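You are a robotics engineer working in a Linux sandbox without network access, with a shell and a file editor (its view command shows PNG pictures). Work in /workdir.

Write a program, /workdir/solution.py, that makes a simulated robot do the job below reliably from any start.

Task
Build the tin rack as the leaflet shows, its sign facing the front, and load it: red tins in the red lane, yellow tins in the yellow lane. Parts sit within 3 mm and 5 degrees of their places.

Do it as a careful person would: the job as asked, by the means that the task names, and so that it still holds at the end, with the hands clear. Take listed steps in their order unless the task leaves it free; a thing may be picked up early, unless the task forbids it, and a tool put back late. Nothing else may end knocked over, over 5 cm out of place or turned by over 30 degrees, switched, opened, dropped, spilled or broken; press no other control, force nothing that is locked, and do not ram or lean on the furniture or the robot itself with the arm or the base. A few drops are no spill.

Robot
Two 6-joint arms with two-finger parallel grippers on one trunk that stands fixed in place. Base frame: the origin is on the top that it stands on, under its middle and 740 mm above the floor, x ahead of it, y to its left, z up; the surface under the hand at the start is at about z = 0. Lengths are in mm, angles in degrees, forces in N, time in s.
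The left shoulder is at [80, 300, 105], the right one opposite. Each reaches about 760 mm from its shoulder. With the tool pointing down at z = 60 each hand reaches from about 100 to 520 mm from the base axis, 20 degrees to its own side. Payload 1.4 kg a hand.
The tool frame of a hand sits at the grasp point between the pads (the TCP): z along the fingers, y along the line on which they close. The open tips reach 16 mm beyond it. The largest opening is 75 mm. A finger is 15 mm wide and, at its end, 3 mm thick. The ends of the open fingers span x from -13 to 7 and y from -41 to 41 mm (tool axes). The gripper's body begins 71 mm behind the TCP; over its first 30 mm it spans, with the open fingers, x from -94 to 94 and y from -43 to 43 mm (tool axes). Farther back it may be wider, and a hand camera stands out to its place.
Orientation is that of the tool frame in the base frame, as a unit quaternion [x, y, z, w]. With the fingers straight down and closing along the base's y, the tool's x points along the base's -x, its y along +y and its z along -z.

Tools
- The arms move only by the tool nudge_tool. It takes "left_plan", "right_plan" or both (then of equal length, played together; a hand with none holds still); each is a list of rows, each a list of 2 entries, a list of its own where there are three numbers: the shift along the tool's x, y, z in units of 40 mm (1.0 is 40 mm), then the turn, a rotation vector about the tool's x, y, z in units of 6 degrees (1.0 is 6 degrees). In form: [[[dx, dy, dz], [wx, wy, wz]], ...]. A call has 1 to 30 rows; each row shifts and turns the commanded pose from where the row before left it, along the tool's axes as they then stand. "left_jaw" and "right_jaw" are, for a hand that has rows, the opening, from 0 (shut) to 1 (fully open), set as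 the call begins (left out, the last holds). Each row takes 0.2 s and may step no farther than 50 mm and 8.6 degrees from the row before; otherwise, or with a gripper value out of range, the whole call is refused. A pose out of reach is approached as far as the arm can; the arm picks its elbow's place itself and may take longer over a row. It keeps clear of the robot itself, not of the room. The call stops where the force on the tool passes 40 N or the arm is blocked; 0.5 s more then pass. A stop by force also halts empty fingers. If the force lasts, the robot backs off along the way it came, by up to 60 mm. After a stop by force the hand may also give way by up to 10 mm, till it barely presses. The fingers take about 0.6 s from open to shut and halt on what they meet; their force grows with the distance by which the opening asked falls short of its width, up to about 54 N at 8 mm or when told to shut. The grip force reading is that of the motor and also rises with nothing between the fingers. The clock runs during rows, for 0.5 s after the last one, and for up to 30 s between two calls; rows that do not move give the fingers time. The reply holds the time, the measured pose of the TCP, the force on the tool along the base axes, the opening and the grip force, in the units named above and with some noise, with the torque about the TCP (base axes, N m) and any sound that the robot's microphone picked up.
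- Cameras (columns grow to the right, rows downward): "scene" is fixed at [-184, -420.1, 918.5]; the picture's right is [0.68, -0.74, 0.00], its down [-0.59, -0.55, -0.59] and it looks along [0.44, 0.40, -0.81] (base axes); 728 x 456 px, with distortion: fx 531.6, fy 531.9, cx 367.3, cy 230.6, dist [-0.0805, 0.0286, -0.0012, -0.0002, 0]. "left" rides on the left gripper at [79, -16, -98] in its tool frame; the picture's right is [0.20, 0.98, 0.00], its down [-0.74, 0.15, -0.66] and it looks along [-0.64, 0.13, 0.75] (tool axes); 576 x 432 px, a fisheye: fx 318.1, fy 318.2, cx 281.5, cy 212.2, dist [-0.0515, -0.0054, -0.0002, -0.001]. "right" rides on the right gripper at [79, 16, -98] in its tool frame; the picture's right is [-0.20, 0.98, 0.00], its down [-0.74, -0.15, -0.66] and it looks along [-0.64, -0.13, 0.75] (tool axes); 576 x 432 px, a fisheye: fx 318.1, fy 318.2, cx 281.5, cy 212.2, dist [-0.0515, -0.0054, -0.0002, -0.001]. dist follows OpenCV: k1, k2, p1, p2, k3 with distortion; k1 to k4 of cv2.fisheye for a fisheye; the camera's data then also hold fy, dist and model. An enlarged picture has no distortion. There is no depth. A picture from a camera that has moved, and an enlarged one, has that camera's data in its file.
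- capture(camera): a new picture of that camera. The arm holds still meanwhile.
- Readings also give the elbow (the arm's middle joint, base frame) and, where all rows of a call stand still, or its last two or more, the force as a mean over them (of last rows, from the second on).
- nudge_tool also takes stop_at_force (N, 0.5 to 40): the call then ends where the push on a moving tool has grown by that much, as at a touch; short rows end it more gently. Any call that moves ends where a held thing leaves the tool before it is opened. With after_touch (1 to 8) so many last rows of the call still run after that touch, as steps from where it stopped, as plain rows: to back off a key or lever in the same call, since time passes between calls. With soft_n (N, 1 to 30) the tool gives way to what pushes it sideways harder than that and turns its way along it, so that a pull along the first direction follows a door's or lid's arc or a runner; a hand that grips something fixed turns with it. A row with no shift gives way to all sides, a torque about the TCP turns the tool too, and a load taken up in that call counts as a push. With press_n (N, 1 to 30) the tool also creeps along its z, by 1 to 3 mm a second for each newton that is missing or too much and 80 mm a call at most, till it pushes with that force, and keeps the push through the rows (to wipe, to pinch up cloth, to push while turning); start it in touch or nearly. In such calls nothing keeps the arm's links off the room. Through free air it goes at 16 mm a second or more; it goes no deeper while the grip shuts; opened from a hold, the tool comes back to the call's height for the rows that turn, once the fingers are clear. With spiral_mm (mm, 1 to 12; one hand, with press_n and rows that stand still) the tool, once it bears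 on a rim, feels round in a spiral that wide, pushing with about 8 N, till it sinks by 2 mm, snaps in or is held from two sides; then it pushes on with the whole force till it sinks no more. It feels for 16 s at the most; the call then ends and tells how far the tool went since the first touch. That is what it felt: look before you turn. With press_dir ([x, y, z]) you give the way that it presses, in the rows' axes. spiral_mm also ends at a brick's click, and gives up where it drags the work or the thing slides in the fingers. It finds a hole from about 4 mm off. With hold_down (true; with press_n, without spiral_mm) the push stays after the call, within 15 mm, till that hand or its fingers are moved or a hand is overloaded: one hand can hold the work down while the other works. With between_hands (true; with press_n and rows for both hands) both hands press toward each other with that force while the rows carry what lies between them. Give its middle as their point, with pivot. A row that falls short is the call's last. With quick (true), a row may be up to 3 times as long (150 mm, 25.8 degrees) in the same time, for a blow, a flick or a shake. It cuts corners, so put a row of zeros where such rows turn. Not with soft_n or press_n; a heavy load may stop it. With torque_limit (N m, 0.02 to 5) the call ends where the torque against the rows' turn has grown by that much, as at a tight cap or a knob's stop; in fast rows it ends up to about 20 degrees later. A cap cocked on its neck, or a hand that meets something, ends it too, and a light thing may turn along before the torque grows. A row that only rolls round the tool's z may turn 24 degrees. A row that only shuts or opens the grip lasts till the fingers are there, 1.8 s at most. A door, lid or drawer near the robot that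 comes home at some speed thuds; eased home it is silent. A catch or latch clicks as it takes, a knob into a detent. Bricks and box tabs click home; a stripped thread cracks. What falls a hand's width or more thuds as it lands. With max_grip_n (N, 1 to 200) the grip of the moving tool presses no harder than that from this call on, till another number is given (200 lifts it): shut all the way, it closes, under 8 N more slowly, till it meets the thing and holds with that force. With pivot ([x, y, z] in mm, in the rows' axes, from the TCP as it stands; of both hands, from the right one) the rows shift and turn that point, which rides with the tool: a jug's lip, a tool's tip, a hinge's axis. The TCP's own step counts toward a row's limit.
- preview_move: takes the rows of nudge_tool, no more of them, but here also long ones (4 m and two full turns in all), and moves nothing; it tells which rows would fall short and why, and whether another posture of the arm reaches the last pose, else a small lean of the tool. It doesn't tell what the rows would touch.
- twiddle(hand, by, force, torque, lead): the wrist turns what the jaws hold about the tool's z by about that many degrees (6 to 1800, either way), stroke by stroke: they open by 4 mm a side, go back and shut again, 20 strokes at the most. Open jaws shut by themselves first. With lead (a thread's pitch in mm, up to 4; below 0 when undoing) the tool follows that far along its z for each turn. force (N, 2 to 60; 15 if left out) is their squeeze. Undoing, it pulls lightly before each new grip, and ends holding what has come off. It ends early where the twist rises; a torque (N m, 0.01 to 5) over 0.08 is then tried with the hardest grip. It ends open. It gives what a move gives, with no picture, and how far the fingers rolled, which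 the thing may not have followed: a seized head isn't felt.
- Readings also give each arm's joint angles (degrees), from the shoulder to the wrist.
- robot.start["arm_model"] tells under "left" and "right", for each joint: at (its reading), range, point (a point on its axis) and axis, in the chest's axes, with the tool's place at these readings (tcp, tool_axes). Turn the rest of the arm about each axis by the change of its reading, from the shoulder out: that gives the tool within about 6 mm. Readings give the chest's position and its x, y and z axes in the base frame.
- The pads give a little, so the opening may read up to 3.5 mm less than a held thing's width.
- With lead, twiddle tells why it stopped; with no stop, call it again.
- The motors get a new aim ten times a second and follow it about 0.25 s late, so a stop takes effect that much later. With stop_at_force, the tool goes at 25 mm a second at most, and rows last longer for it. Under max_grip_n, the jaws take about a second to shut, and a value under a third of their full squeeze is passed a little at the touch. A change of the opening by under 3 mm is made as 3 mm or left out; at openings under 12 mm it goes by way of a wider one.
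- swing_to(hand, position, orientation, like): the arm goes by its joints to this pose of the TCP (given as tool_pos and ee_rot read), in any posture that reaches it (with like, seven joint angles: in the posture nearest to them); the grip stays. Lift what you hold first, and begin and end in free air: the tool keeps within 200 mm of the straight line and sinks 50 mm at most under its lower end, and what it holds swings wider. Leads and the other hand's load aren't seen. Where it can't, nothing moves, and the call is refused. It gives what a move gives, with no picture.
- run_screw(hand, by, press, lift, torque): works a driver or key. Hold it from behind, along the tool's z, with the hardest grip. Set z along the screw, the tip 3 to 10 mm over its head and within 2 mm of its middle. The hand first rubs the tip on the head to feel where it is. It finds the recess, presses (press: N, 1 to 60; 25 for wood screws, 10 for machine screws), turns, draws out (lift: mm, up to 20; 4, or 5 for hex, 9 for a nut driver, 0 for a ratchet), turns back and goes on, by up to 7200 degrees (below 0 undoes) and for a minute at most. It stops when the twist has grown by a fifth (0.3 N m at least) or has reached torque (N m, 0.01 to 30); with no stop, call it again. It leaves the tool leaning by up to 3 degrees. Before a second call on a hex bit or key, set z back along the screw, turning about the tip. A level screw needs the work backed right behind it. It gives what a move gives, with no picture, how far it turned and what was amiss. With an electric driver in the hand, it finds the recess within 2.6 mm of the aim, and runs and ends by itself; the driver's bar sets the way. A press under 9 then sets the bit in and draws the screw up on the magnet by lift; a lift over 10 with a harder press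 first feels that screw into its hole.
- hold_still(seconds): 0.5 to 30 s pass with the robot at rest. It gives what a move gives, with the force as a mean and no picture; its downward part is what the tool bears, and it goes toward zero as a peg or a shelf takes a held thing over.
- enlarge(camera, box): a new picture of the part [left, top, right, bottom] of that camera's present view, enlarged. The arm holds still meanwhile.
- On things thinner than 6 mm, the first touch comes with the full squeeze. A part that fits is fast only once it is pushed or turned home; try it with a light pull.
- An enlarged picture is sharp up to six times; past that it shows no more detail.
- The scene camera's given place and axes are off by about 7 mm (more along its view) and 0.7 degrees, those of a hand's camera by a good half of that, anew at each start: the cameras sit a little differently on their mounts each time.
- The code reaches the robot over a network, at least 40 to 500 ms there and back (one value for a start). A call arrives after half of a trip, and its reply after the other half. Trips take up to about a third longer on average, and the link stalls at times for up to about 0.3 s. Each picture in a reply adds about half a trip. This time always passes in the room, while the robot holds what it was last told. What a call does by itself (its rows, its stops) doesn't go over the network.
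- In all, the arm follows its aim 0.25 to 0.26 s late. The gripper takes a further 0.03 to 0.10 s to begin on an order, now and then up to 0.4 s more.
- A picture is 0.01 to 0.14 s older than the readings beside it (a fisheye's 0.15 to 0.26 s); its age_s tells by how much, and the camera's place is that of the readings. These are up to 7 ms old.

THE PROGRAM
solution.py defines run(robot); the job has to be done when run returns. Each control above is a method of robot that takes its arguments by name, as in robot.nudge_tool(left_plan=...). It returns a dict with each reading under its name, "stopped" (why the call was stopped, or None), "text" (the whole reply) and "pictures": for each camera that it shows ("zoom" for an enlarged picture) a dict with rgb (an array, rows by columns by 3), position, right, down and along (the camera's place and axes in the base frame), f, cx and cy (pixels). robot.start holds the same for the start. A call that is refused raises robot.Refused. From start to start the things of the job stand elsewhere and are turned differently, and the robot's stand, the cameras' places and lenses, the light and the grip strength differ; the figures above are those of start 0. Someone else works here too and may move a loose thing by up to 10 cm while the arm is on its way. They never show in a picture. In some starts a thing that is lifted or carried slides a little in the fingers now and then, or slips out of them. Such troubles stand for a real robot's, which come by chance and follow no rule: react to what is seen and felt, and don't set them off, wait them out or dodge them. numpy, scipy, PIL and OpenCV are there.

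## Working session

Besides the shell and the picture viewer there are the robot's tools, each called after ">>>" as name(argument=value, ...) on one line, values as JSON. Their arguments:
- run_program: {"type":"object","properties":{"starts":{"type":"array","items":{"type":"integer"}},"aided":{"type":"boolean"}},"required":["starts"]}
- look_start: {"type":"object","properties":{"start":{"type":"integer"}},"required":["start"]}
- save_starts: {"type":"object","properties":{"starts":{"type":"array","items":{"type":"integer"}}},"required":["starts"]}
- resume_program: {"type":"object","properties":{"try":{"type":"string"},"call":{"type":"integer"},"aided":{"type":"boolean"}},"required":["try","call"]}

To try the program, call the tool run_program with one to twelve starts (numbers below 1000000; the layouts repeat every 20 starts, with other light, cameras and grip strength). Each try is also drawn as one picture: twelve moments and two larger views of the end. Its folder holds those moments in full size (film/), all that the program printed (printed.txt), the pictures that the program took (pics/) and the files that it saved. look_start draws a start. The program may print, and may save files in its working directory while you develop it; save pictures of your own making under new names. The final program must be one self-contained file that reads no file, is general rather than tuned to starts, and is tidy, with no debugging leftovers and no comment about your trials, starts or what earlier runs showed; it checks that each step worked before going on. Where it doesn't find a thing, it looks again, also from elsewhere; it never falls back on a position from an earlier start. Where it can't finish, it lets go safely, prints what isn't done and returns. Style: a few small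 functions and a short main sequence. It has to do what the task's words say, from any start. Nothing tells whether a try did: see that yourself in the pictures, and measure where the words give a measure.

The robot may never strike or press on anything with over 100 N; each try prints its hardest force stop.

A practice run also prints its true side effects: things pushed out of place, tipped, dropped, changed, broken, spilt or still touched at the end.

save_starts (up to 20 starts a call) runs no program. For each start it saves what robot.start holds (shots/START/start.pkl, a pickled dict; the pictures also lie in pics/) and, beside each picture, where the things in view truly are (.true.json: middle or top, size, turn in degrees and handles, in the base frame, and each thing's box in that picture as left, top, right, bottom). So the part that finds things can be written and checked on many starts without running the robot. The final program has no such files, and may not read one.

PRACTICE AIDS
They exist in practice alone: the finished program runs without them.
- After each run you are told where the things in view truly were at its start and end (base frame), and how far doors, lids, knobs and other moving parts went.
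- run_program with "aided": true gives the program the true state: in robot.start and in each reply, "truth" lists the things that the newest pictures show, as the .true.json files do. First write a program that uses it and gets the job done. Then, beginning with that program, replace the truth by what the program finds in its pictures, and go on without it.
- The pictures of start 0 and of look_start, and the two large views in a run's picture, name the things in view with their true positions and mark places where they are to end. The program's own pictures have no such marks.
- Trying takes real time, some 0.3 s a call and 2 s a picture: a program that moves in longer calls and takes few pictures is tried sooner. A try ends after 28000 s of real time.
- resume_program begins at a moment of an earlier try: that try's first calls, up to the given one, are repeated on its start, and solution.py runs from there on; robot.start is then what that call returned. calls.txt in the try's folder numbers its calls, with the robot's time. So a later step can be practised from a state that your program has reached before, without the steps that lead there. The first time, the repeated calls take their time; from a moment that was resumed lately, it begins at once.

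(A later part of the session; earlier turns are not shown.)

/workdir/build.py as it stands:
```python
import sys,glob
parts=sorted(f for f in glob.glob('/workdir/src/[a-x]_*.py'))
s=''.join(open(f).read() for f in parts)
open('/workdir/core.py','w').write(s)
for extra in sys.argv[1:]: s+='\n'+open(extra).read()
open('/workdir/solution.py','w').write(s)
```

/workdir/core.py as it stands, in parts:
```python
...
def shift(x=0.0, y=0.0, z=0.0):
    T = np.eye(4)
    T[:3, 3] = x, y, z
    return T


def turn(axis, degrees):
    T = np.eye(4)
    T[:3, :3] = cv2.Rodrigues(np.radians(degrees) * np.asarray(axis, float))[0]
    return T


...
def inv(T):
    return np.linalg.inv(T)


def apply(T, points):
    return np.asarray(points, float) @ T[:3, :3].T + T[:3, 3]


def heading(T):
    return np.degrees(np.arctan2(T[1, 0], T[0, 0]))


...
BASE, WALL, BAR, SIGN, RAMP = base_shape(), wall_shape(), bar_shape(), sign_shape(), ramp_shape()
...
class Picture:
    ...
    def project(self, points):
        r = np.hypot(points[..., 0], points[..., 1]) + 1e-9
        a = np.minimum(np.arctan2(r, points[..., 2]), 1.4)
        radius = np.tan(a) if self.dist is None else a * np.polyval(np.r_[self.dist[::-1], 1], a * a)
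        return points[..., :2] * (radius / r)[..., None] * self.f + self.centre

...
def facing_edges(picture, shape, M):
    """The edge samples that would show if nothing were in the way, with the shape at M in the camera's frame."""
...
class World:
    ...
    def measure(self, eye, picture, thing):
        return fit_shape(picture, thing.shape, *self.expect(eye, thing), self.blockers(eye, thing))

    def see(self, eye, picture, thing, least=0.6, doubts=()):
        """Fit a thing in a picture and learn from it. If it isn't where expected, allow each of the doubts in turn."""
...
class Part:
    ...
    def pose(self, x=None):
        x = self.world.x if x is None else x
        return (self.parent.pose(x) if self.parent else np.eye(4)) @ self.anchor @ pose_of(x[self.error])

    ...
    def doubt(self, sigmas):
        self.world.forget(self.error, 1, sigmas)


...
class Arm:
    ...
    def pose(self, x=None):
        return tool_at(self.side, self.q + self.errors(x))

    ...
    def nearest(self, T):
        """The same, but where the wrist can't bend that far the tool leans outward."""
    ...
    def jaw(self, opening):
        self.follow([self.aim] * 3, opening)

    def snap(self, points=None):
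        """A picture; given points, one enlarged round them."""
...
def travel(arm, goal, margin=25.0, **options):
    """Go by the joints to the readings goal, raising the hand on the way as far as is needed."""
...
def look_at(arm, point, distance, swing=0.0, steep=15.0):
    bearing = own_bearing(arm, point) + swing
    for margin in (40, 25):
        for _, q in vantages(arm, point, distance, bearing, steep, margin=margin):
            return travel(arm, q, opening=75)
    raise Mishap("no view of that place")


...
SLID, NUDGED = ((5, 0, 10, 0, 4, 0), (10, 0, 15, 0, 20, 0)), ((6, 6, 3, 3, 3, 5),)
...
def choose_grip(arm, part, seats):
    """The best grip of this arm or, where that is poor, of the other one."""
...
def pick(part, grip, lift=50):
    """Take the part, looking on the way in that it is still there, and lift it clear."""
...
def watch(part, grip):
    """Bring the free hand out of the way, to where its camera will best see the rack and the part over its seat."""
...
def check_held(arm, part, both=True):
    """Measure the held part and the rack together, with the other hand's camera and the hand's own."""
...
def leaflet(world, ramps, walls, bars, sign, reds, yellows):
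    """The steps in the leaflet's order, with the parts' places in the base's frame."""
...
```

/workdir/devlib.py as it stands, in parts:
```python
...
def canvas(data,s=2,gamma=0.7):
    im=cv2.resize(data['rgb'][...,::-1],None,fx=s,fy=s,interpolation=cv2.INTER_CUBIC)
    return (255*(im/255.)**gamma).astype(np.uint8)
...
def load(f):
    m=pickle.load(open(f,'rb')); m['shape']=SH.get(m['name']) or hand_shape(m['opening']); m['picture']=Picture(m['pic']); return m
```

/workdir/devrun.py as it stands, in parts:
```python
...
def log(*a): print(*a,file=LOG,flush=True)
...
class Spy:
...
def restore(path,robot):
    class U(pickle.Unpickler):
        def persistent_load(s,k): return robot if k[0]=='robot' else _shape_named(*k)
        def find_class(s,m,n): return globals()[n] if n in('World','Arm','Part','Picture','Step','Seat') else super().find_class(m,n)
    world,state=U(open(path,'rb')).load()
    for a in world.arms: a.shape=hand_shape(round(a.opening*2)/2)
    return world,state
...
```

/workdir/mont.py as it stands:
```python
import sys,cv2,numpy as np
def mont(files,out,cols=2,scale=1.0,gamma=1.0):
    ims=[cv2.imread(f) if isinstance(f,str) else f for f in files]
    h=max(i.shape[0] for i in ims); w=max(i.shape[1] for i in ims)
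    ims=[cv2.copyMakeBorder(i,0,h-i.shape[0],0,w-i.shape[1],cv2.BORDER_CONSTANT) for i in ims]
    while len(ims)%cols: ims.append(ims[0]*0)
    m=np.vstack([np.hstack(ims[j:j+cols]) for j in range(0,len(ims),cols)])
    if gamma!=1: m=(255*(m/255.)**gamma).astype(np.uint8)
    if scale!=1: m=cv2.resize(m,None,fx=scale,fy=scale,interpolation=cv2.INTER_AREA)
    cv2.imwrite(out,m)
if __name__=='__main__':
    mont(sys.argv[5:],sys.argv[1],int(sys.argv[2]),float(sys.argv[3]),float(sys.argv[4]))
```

```bash
cd /workdir; n=$(grep -n "^#68 " runs/016*/log.txt | cut -d: -f1); sed -n "$n,\$p" runs/016*/log.txt | grep -v "^#" | sed 's/ s \[.*//; s/  */ /g' | cut -c1-110 | head -32; python3 mont.py v/m0.png 3 0.6 1 runs/016*/o0{16,21,23,24,26,27}.jpg
```

```text
 o025 l base 1.00/0.98/639 d [-0.18 0.04 -0.08 -0.01 0.01 0.02]
 o025 l ramp 1.00/1.00/68 d [-1.47 0.39 -0.69 -0.02 0.05 0.04]
 o026 r base 0.98/0.18/388 d [ 0.44 0.13 -0.19 0.07 -0.03 -0.23]
 o026 r ramp 1.00/1.00/73 d [ 0.62 0.04 -0.09 -0.07 -0.35 -0.04]
entry [ 0.34 -0.02 11.47 0.04 -0.09 0.09] trim [-0.14 -0.26 -0.34 -0.15 -0.06 0.11]
felt [ 0.72 1. 6.8 0.85 -0.05 0.11]
 o027 l base 1.00/1.00/628 d [-0.1 0.05 -0.04 -0.01 -0.02 0.02]
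 o027 l ramp 0.96/0.83/57 d [-0.39 -0.5 -2.14 -0.17 -0.27 -0.04]
seen [ 0.3 0.49 4.66 0.67 -0.32 0.09] 0.7 5.3
 o028 l base 1.00/0.98/639 d [-0.03 0.03 0.06 -0. -0.01 0.03]
 o028 l ramp 0.96/0.83/72 d [-0.92 0.26 -1.57 0.01 -0.18 -0.01]
 o029 r base 0.98/0.18/387 d [ 0.46 -0.09 -1.99 -0.1 -0.14 -0.09]
 o029 r ramp 1.00/1.00/72 d [ 1.8 0.07 -0.81 0.06 -0.68 -0. ]
entry [ 2. 0.33 11.92 0.2 -0.14 -0.23] trim [-0.16 0.41 -0.97 0.24 -0.13 0. ]
felt [ 1.9 1.07 5.54 0.61 -0.23 0.19]
 o030 l base 1.00/0.98/640 d [-0.2 0.11 -0.04 -0. -0. 0.03]
 o030 l ramp 0.92/0.71/74 d [ 0.46 -0.54 0.68 0.09 0.01 -0.16]
seen [ 2.32 0.5 6.2 0.69 -0.21 0.03] 2.4 6.7
 o031 l base 1.00/0.95/650 d [-0.08 0. -0. -0.01 -0.01 0.02]
 o031 l ramp 1.00/1.00/78 d [-1.14 0.14 -1.17 -0.05 0.18 0.01]
 o032 r base 1.00/0.99/387 d [ 0.39 0.04 -0. -0.07 -0.01 -0.11]
 o032 r ramp 1.00/1.00/73 d [ 1.21 0.05 -0.25 0.02 -0.63 -0. ]
entry [-0.09 0.1 11.56 -0.12 -0.04 -0. ] trim [-0.07 0.35 -0.75 0.17 -0.14 0.02]
felt [-0.11 3.27 6.7 1.14 0.26 0.08]
 o033 l base 0.98/0.95/665 d [-0.17 -0. -0. -0.01 -0.01 0.02]
 o033 l ramp 0.99/0.92/76 d [-0.13 -0.75 1.11 -0.02 0.38 -0.05]
seen [-0.2 2.42 7.78 1.12 0.65 0.04] 2.5 9.0
 o034 l base 1.00/0.98/650 d [-0.03 0.01 -0.02 -0.01 -0. 0.02]
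 o034 l ramp 0.99/0.93/78 d [-1.38 0.01 -0.75 -0.04 0.05 0.01]
 o035 r base 1.00/1.00/390 d [ 0.88 -0.38 0.55 -0.12 -0.08 -0.07]
 o035 r ramp 1.00/1.00/73 d [ 1.21 0.06 -0.8 0.04 -0.29 -0. ]
entry [-0.46 -0.56 9.5 -0.28 0.11 0.11] trim [-0.07 -0.15 -0.3 -0.1 -0.12 0.08]
```

View /workdir/v/m0.png

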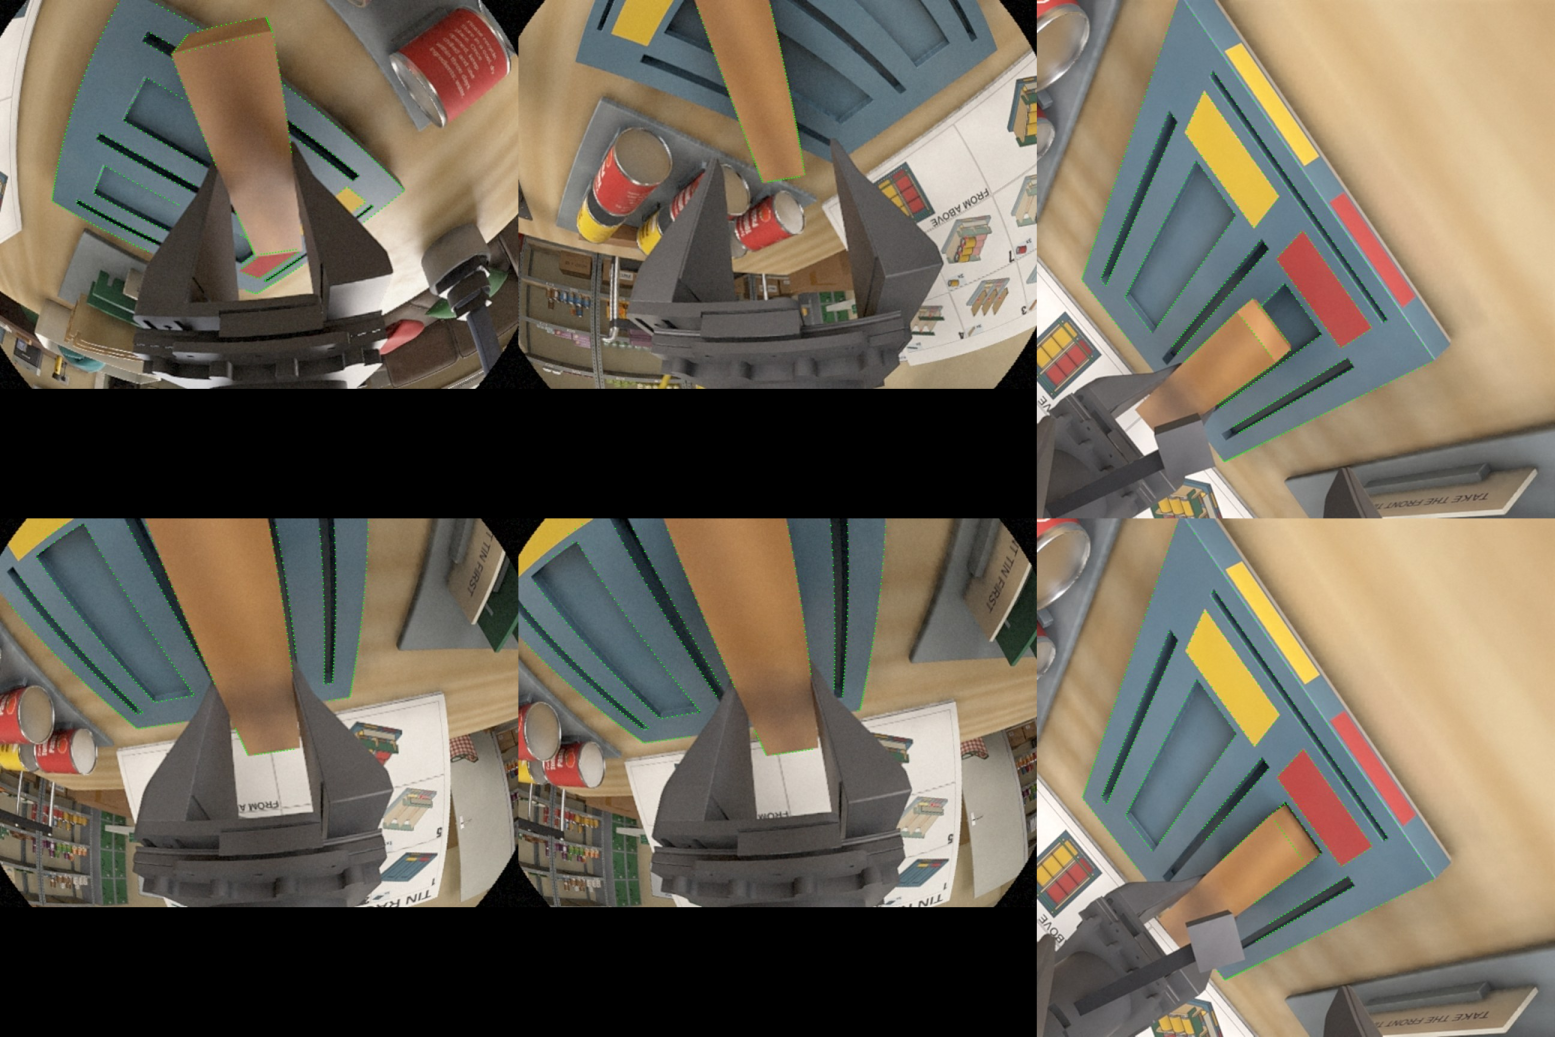

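```bash
cd /workdir; ls runs/016*/o*.jpg | tail -1; tail -5 runs/016*/log.txt | cut -c1-150; python3 - <<'E'
from devlib import *
D=glob.glob('/workdir/runs/016*')[0]; out=[]
for k in ('020_1','023_1','042_1','015_1'):
    m=load(f'{D}/m{k}.pkl'); s=5
    im=canvas(m['pic'],s); uv=m['picture'].project(apply(m['pose'],RAMP.rim)); c=((uv.min(0)+uv.max(0))/2*s).astype(int)
    e=facing_edges(m['picture'],RAMP,m['pose'])
    for u,v in m['picture'].project(apply(m['pose'],e[::2,:3])): cv2.circle(im,(int((u+.5)*s),int((v+.5)*s)),1,(0,255,0),-1)
    im=cv2.copyMakeBorder(im,400,400,400,400,0); out.append(im[c[1]+400-350:c[1]+400+350,c[0]+400-380:c[0]+400+380])
cv2.imwrite('v/m0.png',np.vstack([np.hstack(out[:2]),np.hstack(out[2:])]))
E
```

```text
runs/016_start0/o039.jpg
#119 285s r 30  p [345.2 107.9  58.3] f [2. 4. 3.] q [ 56  52  45  73 105  54] g 33.1  
felt [ 1.46  1.9   6.04  1.03 -0.1   0.  ]
  o039 l base       1.00/0.99/646 d [-0.09 -0.01 -0.11 -0.03 -0.02  0.01] s [1.46 1.09 0.87 0.12 0.19 0.3 ] 0.1s
  o039 l ramp       0.97/0.85/76 d [ 0.32 -0.86  0.98 -0.03  0.31 -0.13] s [1.58 1.57 2.41 0.46 0.77 0.19] 0.1s
seen [ 1.74  1.02  6.99  1.    0.22 -0.1 ] 2.1 7.6Traceback (most recent call last):
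  File "<stdin>", line 4, in <module>
  File "/workdir/devlib.py", line 29, in load
    m=pickle.load(open(f,'rb')); m['shape']=SH.get(m['name']) or hand_shape(m['opening']); m['picture']=Picture(m['pic']); return m
                  ~~~~^^^^^^^^
FileNotFoundError: [Errno 2] No such file or directory: '/workdir/runs/016_start0/m042_1.pkl'
```

View /workdir/v/m0.png

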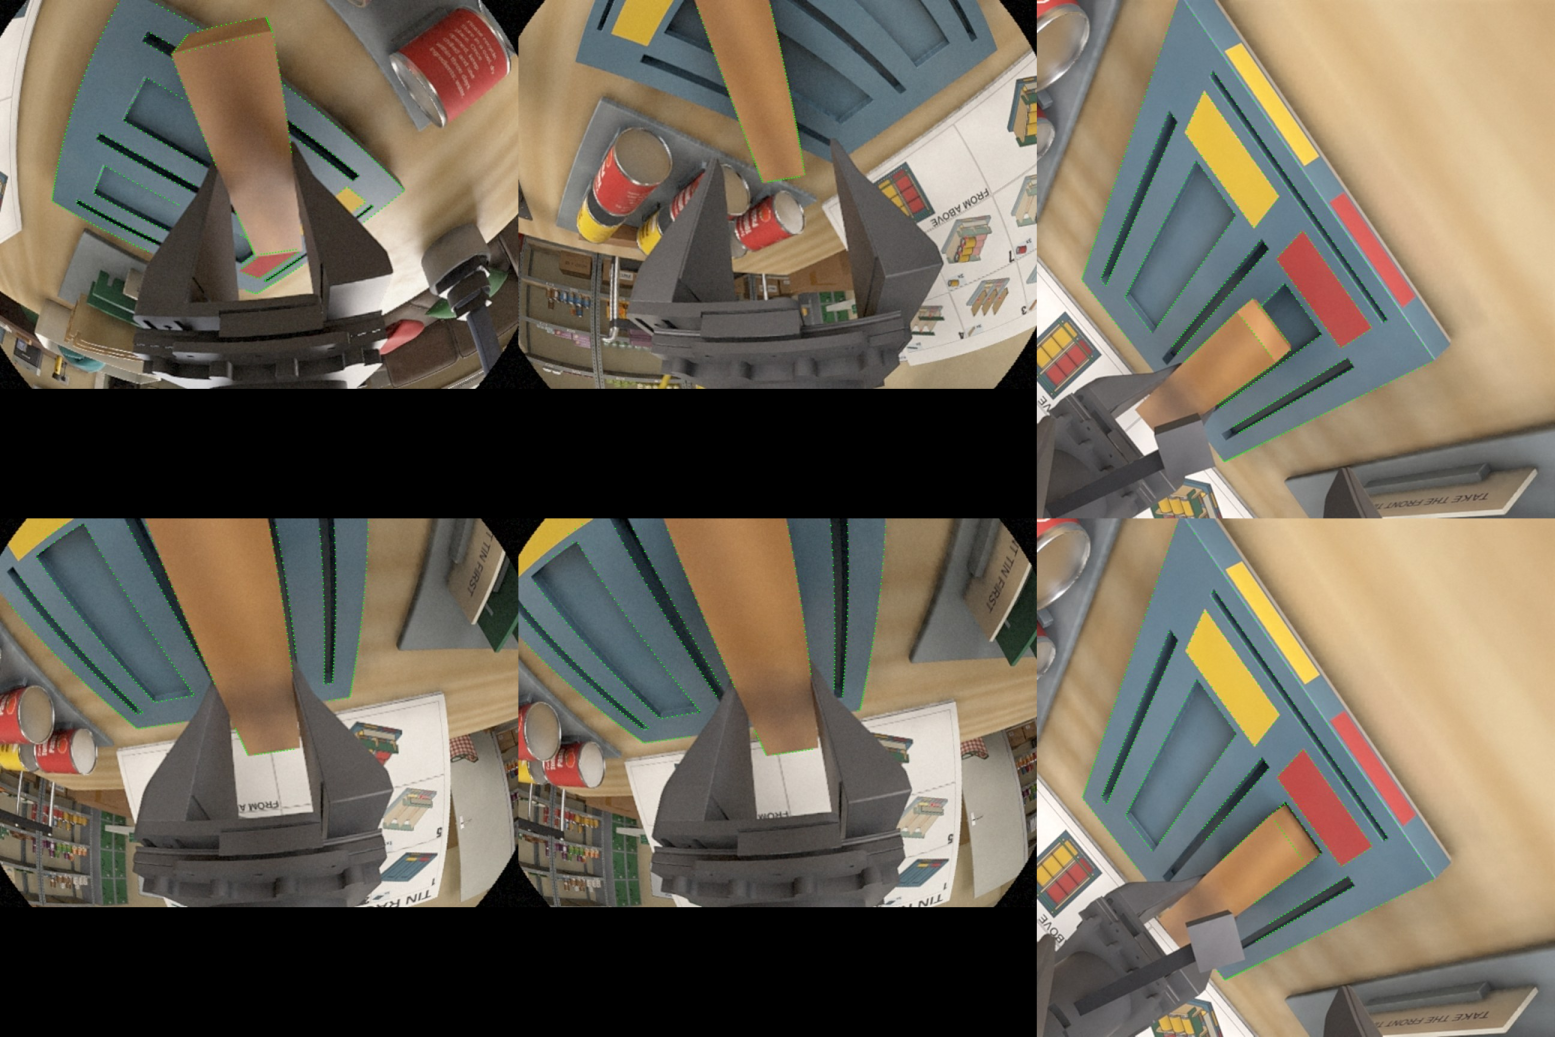

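```bash
cd /workdir; cat > zoomfit.py <<'E'
from devlib import *
# zoomfit.py RUN scale k1 k2 ... : crops round fitted shapes -> v/m0.png
D=glob.glob('/workdir/runs/'+sys.argv[1]+'*')[0]; out=[]; s=float(sys.argv[2]); W,H=int(os.environ.get('W',330)),int(os.environ.get('H',280))
for k in sys.argv[3:]:
    m=load(f'{D}/m{k}.pkl'); sh=m['shape']
    im=canvas(m['pic'],s); uv=m['picture'].project(apply(m['pose'],sh.rim)); uv=np.clip(uv,0,m['pic']['rgb'].shape[1::-1]); c=((uv.min(0)+uv.max(0))/2*s).astype(int)
    e=facing_edges(m['picture'],sh,m['pose'])
    for u,v in m['picture'].project(apply(m['pose'],e[::2,:3])): cv2.circle(im,(int((u+.5)*s),int((v+.5)*s)),1,(0,255,0),-1)
    im=cv2.copyMakeBorder(im,500,500,500,500,0); out.append(im[c[1]+500-H:c[1]+500+H,c[0]+500-W:c[0]+500+W])
if len(out)>2 and len(out)%2: out.append(out[0]*0)
cv2.imwrite('v/m0.png',np.hstack(out) if len(out)<3 else np.vstack([np.hstack(out[:len(out)//2]),np.hstack(out[len(out)//2:])]))
E
python3 zoomfit.py 016 2.2 020_1 023_1 039_1 015_1
```

```text
(no output)
```

View /workdir/v/m0.png

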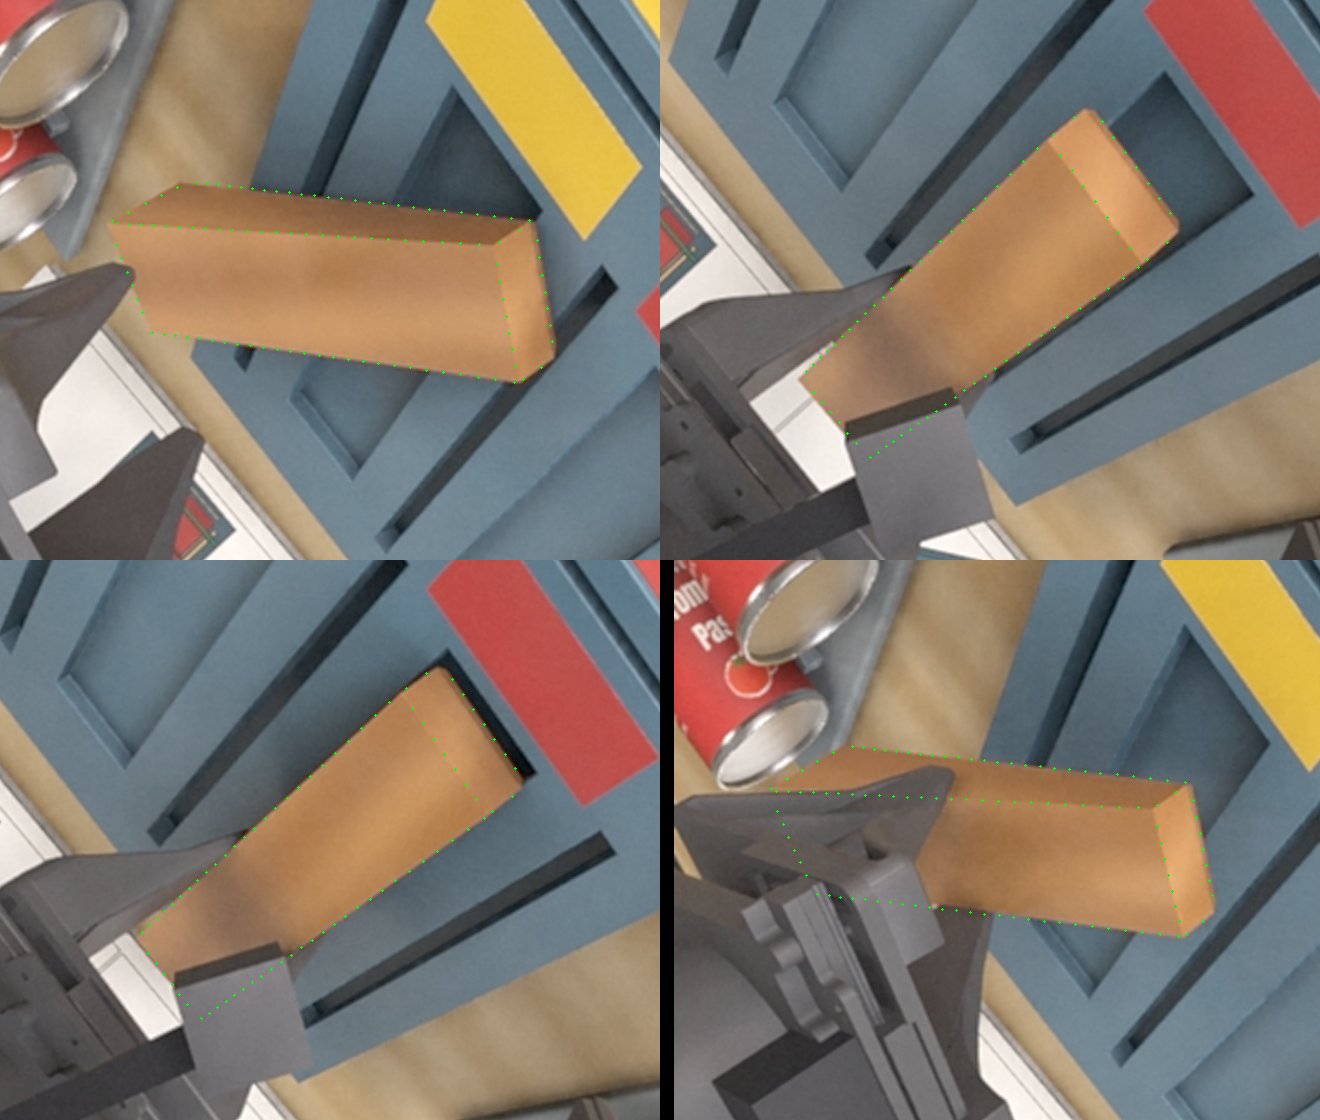

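```bash
cd /workdir
cat > exp_cad.py <<'E'
def run(robot):
    robot=Spy(robot)
    world,(found,k0)=restore(glob.glob('/workdir/runs/016*/ck_0_*.pkl')[0],robot); robot.n=22
    steps=leaflet(world,*found)
    for k in (7,5,2,1):
        step=steps[k]; part=step.part
        try:
            grip=choose_grip(step.arm,part,step.seats); arm=grip.arm; eye=arm.other
            watch(part,grip); pick(part,grip)
            yaw=0 if k==1 else -20
            T=shift(300,world.base.pose()[1,3],70)@turn(Z,heading(world.base.pose()@grip.seat.pose) if k==1 else -30)
            travel(arm,arm.nearest(T@inv(part.pose())@arm.pose()),35)
            check_held(arm,part)
            for swing,dist in ((-25,270),(25,270)):
                look_at(eye,apply(part.pose(),(0,0,15)),dist,swing,62)
                part.doubt((1,0,1,0,1,0))
                pic=eye.snap(apply(part.pose(),part.shape.rim)); world.see(eye,pic,part,doubts=SLID)
                L=part.shape.rim[:,0].max()
                for e in (-1,1):
                    pic=eye.snap(apply(part.pose(),[(e*(L-20),0,15)])); world.measure(eye,pic,part)
            look_at(eye,apply(world.base.pose(),(0,0,45)),390,0,45)
            if k==1: break
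            travel(arm,arm.nearest(shift({7:200,5:150,2:300}[k],{7:-10,5:170,2:60}[k],60)@turn(Z,-30)@inv(part.pose())@arm.pose()),35)
            arm.jaw(40); part.known=False; part.parent=None
        except Mishap as e: log('MISHAP',e); arm.jaw(40); part.known=False; part.parent=None
E
python3 build.py devrun.py exp_cad.py
```

```text
(no output)
```

>>> resume_program(try="016_start0", call=22)

```text
start 0: the program ran to its end; ended at 178 s after 63 calls; force stops 1, the hardest at 40 N; side effects: rack red1 is still touched; rack yellow1 is still touched; picture: runs/017_start0/film.png
truly, at the start (base frame, mm): tin rack base middle [318.0, 66.0, 11.0], turned -94.0 degrees; lane wall middle [310.0, 468.0, 51.0], turned -99.0 degrees; lane wall middle [303.0, 423.0, 51.0], turned -99.0 degrees; lane wall middle [296.0, 377.0, 51.0], turned -99.0 degrees; cross bar middle [289.0, 332.0, 27.0], turned -9.0 degrees; cross bar middle [282.0, 286.0, 27.0], turned -9.0 degrees; lane ramp middle [279.0, -310.0, 25.0], turned 80.0 degrees; lane ramp middle [317.0, -409.0, 25.0], turned 47.0 degrees; tomato paste tin middle [255.0, -119.0, 36.0], turned -101.0 degrees; tomato paste tin middle [341.0, -137.0, 36.0], turned -101.0 degrees; tomato paste tin middle [428.0, -155.0, 36.0], turned -101.0 degrees; chilli paste tin middle [235.0, -217.0, 36.0], turned -101.0 degrees; chilli paste tin middle [321.0, -235.0, 36.0], turned -101.0 degrees; chilli paste tin middle [407.0, -253.0, 36.0], turned -101.0 degrees; rack sign middle [275.0, 241.0, 27.0], turned -9.0 degrees; tin board middle [318.0, -248.0, 9.0], turned -102.0 degrees
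truly, at the end (base frame, mm): tin rack base middle [318.0, 66.0, 11.0], turned -94.0 degrees; lane wall middle [313.0, 465.0, 51.0], turned -99.0 degrees; lane wall middle [306.0, 419.0, 51.0], turned -99.0 degrees; lane wall middle [299.0, 374.0, 51.0], turned -99.0 degrees; cross bar middle [291.0, 328.0, 27.0], turned -9.0 degrees; cross bar middle [214.0, 82.0, 27.0], turned 173.0 degrees; lane ramp middle [278.0, -311.0, 25.0], turned 80.0 degrees; lane ramp middle [316.0, -410.0, 25.0], turned 47.0 degrees; tomato paste tin middle [254.0, -120.0, 36.0], turned 168.0 degrees; tomato paste tin middle [322.0, -178.0, 37.0], turned 142.0 degrees; tomato paste tin middle [426.0, -157.0, 36.0], turned 170.0 degrees; chilli paste tin middle [234.0, -218.0, 36.0], turned 168.0 degrees; chilli paste tin middle [314.0, -257.0, 38.0], turned 179.0 degrees; chilli paste tin middle [404.0, -262.0, 36.0], turned -12.0 degrees; rack sign middle [273.0, 53.0, 23.0], turned -30.0 degrees; tin board middle [317.0, -249.0, 9.0], turned -102.0 degrees
```

```bash
cd /workdir; grep -v "^#.* g [0-9.]* *$" runs/017*/log.txt | sed 's/ s \[.*//; s/  */ /g' | cut -c1-230; tail -4 runs/017*/log.txt | cut -c1-150
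```

```text
grip sign 0.62 [-16. 0. 31.] [ 0. 0. -1.] [0. 1. 0.] [ 0. -111.85 13. 0. 0. 0. ] left
watch 4.18 [ 25.38 -2.95 87.61 76.07 28.58 105.52]
 o001 l sign 1.00/1.00/71 d [-1.25 -1.79 0.09 -0.02 0.04 -0.37]
 o002 l sign 0.99/0.78/98 d [-0.5 0.84 1.06 0.09 -0.12 0.08]
 o003 r base 1.00/0.99/735 d [ 0.43 -2.38 -3.19 0.21 -0.19 -0.17]
 o003 r sign 0.98/0.92/104 d [ 0.85 1.58 -1.31 0.67 0.31 0.62]
 o004 l base 1.00/0.98/628 d [ 0.53 0.08 1.27 -0.05 -0.52 0.33]
 o004 l sign 0.97/0.80/61 d [-0.77 0.59 -0.56 0.07 -0.03 -0.02]
 o005 r sign 0.93/0.57/137 d [ 2.68 2.05 2.85 0.85 0.2 -0.42]
 o006 r sign 0.97/0.88/67 d [ 0.06 0.23 -0.08 0.13 -0.1 -0.17]
 o007 r sign 0.95/0.63/73 d [ 0.09 -0.12 0.16 0.16 0.01 -0. ]
 o008 r sign 0.96/0.88/138 d [ 1.86 0.87 2.51 0.35 -0.05 -0.25]
 o009 r sign 0.98/0.90/63 d [-0.08 0.05 0.1 0.1 -0.01 -0.04]
 o010 r sign 0.97/0.89/73 d [ 0.03 0.02 0.01 0.04 -0.01 -0. ]
grip cross bar 0.88 [-16. 0. 32.27] [ 0.26 -0. -0.97] [ 0. -1. 0.] [ 0. 101.5 68. 0. 0. 0. ] left
watch 2.51 None
 o011 l cross bar 1.00/1.00/75 d [-2.22 3.29 0.67 0.04 0.31 -0.24]
 o012 l cross bar 0.96/0.85/83 d [-0.11 -1.05 -0.3 0.06 0.12 -0.13]
 o013 r base 0.90/0.81/784 d [-0.55 1.07 0.1 -0.1 -0. -0.08]
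 o013 r cross bar 0.84/0.21/228 d [-1.05 3.81 -8.08 1.08 -3.93 0.91]
 o013 r cross bar 0.95/0.79/239 d [ 6.01 7.72 -10.59 0.18 -2.81 2.46]
 o014 l base 0.91/0.82/529 d [-2.42 0.72 -0.34 -0.04 -0.12 0.91]
 o014 l cross bar 0.80/0.64/86 d [ 1.17 1.49 -1.29 -0.28 -0.3 -0.43]
 o015 r cross bar 0.78/0.62/243 d [ 2.33 -2.28 -1.17 -0.02 0.56 -0.64]
 o016 r cross bar 0.72/0.59/89 d [ 0.07 0.09 -0.07 -0. -0.01 -0.04]
 o017 r cross bar 0.76/0.66/129 d [ 0.09 -0.03 -0.04 -0.03 -0.01 -0.06]
 o018 r cross bar 0.97/0.88/244 d [ 0.02 0.2 -2.51 -0.09 -0.13 -0.14]
 o019 r cross bar 0.98/0.95/102 d [-0.01 0.01 0.01 -0.07 0.01 -0.02]
 o020 r cross bar 0.95/0.85/105 d [ 0.07 -0.08 0.12 0. -0.01 -0.06]
grip wall 1.0 [ 5. 0. 41.] [ 0. 0. -1.] [0. 1. 0.] [-80. 9.5 13. 0. 0. 90. ] left
watch 1.57 [51.37 8.66 80.75 67.58 6.35 43.18]
 o021 l wall 0.00/0.00/0 d [ 0. 0. 0. 0. -0. -0.]
 o021 l wall 0.00/0.00/0 d [ 0. 0. 0. 0. -0. -0.]
MISHAP the wall is not where it was
grip ramp 0.4 [12. 0. 24.5] [-0. 0. -1.] [0. 1. 0.] [60. 0. 21. 0. 0. 50.] right
watch 2.41 [-55.83 -55.04 134.99 57.83 11.73 -96.56]
#84 176s r 19 {'right_jaw': 0.7} p [ 353.3 -166.6 40.2] f [-6. -3. 15.] q [ 6 4 130 22 56 16] g 55.8 stopped in row 19 (right hand): the force on the tool passed its limit at 40 N (the readings are from after the stop); the comman
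MISHAP stopped in row 19 (right hand): the force on the tool passed its limit at 40 N (the readings are from after the stop); the commanded pose is now the measured one
#83 171s l 21 {'left_jaw': 1.0} p [193.1  27.1 118.6] f [ 0. -1.  2.] q [  75  -19  130   45   97 -117] g 74.9  
#84 176s r 19 {'right_jaw': 0.7} p [ 353.3 -166.6   40.2] f [-6. -3. 15.] q [  6   4 130  22  56  16] g 55.8 stopped in row 19 (right hand): the force
MISHAP stopped in row 19 (right hand): the force on the tool passed its limit at 40 N (the readings are from after the stop); the commanded pose is no
#85 178s r 3 {'right_jaw': 0.5} p [ 358.2 -166.4   42.8] f [ 0. -0.  3.] q [  6   3 129  21  57  16] g 39.4  
```

View /workdir/runs/017_start0/film.png

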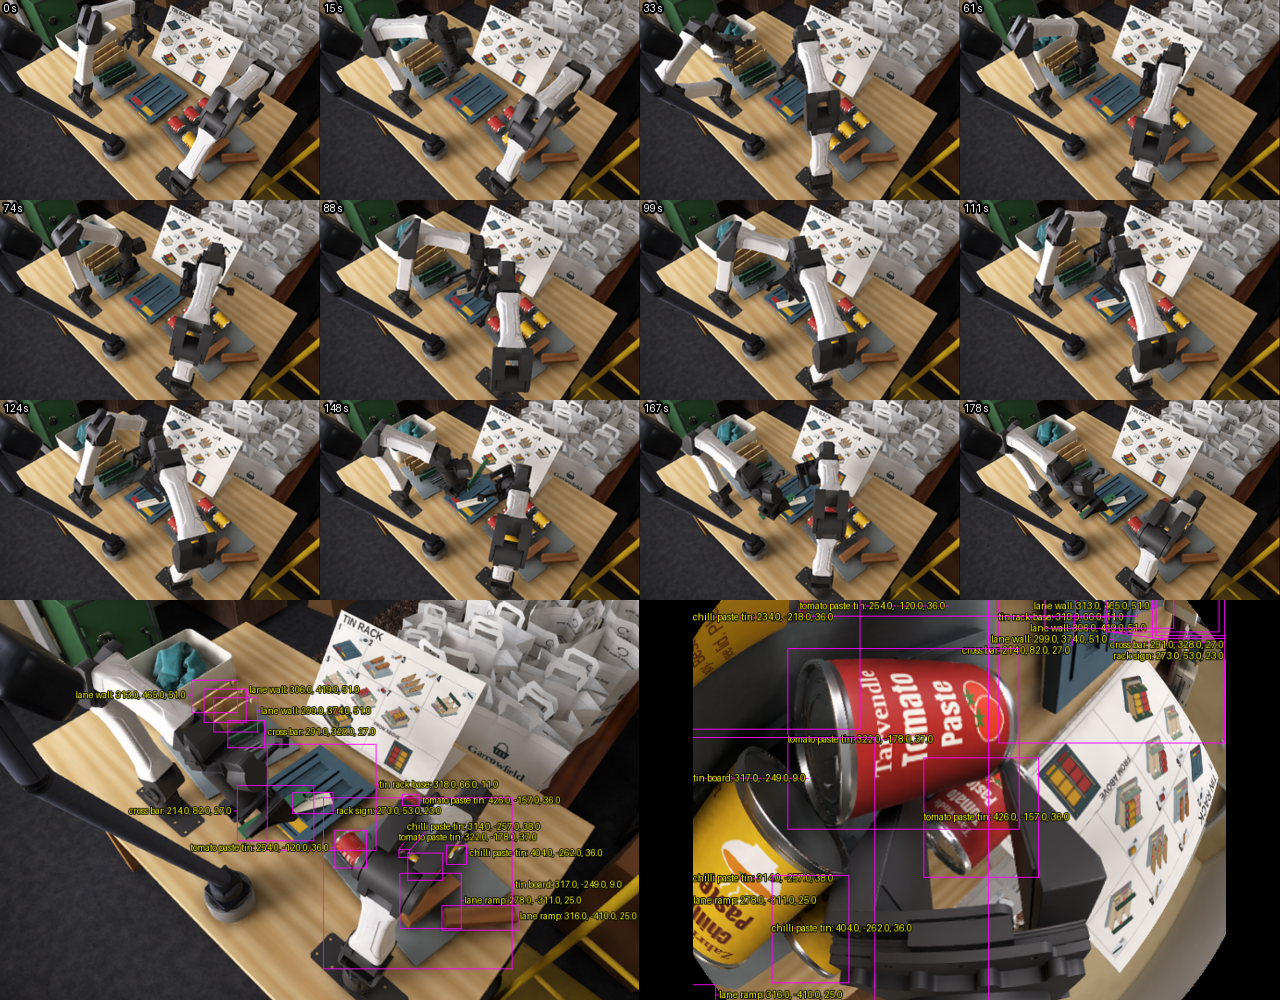

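```bash
cd /workdir; grep "^#" runs/017*/log.txt | sed 's/  */ /g' | cut -c1-110 | sed -n '14,26p;31,44p'
```

```text
#46 96s r 4 {'right_jaw': 1.0} p [242.3 -84.8 263.6] f [ 0. -2. -3.] q [ 58 -9 83 78 94 -39] g 74.9 
#47 98s l 6 p [251.3 50.1 100.6] f [-1. 1. -1.] q [49 19 88 74 88 16] g 2.0 
#48 99s l 3 {'left_jaw': 0.5} p [251.3 50.1 100.5] f [-1. 1. 0.] q [49 19 88 74 88 16] g 40.2 
#49 103s l 15 {'left_jaw': 0.4} p [392.3 254.9 103.3] f [-3. 1. -1.] q [10 33 69 87 92 -8] g 28.1 
#51 105s l 4 p [386.2 260.2 64.7] f [ 2. -0. 1.] q [ 9 33 78 79 92 -9] g 28.1 
#52 108s l 10 p [381.6 271.9 63.2] f [0. 0. 0.] q [ 7 31 82 77 92 -11] g 28.1 
#53 111s l 10 p [384.3 271.4 63.5] f [-2. 0. -1.] q [ 7 31 82 76 91 -11] g 28.1 
#54 114s l 10 p [382.1 271.3 62.9] f [-2. 0. 0.] q [ 7 31 82 77 91 -11] g 28.1 
#55 116s l 10 p [381.8 271.1 63.2] f [-2. 1. -1.] q [ 7 31 82 77 91 -11] g 28.1 
#57 118s l 3 p [380.8 271.1 45. ] f [ 1. -0. 0.] q [ 7 31 86 72 91 -11] g 28.1 
#58 121s l 10 p [381.4 271.8 41. ] f [ 3. 0. -0.] q [ 7 31 86 71 91 -11] g 28.1 
#59 124s l 10 p [377.5 271.7 41.2] f [-2. 0. -1.] q [ 7 31 87 72 91 -11] g 28.1 
#60 127s l 10 p [379.1 271.6 40.7] f [-2. 0. -0.] q [ 7 31 86 72 91 -11] g 28.1 
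#67 147s r 20 {'right_jaw': 1.0} p [317.7 -8. 169.3] f [-1. -0. 0.] q [ 30 -7 125 10 56 56] g 74.9 
#71 151s r 4 {'right_jaw': 1.0} p [349.6 -18. 165.8] f [-4. 0. -2.] q [ 24 7 107 27 43 33] g 74.9 
#75 155s r 10 {'right_jaw': 1.0} p [265.1 -17. 209.4] f [ 0. 0. -2.] q [41 -1 93 58 68 26] g 74.9 
#76 158s l 10 p [115.7 109.4 103. ] f [-0. -2. 0.] q [ 86 -38 138 64 91 -117] g 5.1 
#77 160s l 3 {'left_jaw': 0.5} p [115.9 109.6 102.7] f [-0. -1. 1.] q [ 86 -38 138 64 91 -118] g 39.8 
#78 163s r 9 {'right_jaw': 1.0} p [340.9 12.6 134.7] f [-2. 0. -1.] q [ 40 13 93 44 61 -29] g 74.9 
#79 165s l 30 {'left_jaw': 0.4} p [193.8 41.5 110.3] f [-1. -0. -1.] q [ 74 -20 131 47 97 -117] g 28.1 
#80 167s l 4 {'left_jaw': 0.4} p [201.8 10.1 112.3] f [-0. 2. -0.] q [ 77 -9 123 46 101 -100] g 28.1 
#82 169s l 3 {'left_jaw': 0.5} p [202.2 8.8 113. ] f [ 0. 1. -0.] q [ 77 -9 123 46 101 -100] g 39.8 
#83 171s l 21 {'left_jaw': 1.0} p [193.1 27.1 118.6] f [ 0. -1. 2.] q [ 75 -19 130 45 97 -117] g 74.9 
#84 176s r 19 {'right_jaw': 0.7} p [ 353.3 -166.6 40.2] f [-6. -3. 15.] q [ 6 4 130 22 56 16] g 55.8 stopped i
#85 178s r 3 {'right_jaw': 0.5} p [ 358.2 -166.4 42.8] f [ 0. -0. 3.] q [ 6 3 129 21 57 16] g 39.4 
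```

```bash
cd /workdir; W=330 H=250 python3 zoomfit.py 017 1.3 009_0 010_0 019_0 020_0; python3 - <<'E'
from devlib import *
D=glob.glob('/workdir/runs/017*')[0]; out=[]
for k in ('009_0','010_0','019_0','020_0'):
    m=load(f'{D}/m{k}.pkl'); s=1.4; im=canvas(m['pic'],s)
    e=facing_edges(m['picture'],m['shape'],m['pose'])
    for u,v in m['picture'].project(apply(m['pose'],e[:,:3])): cv2.circle(im,(int((u+.5)*s),int((v+.5)*s)),1,(0,0,255),-1)
    out.append(cv2.resize(im,(620,620)))
cv2.imwrite('v/m0.png',np.vstack([np.hstack(out[:2]),np.hstack(out[2:])]))
E
```

```text
(no output)
```

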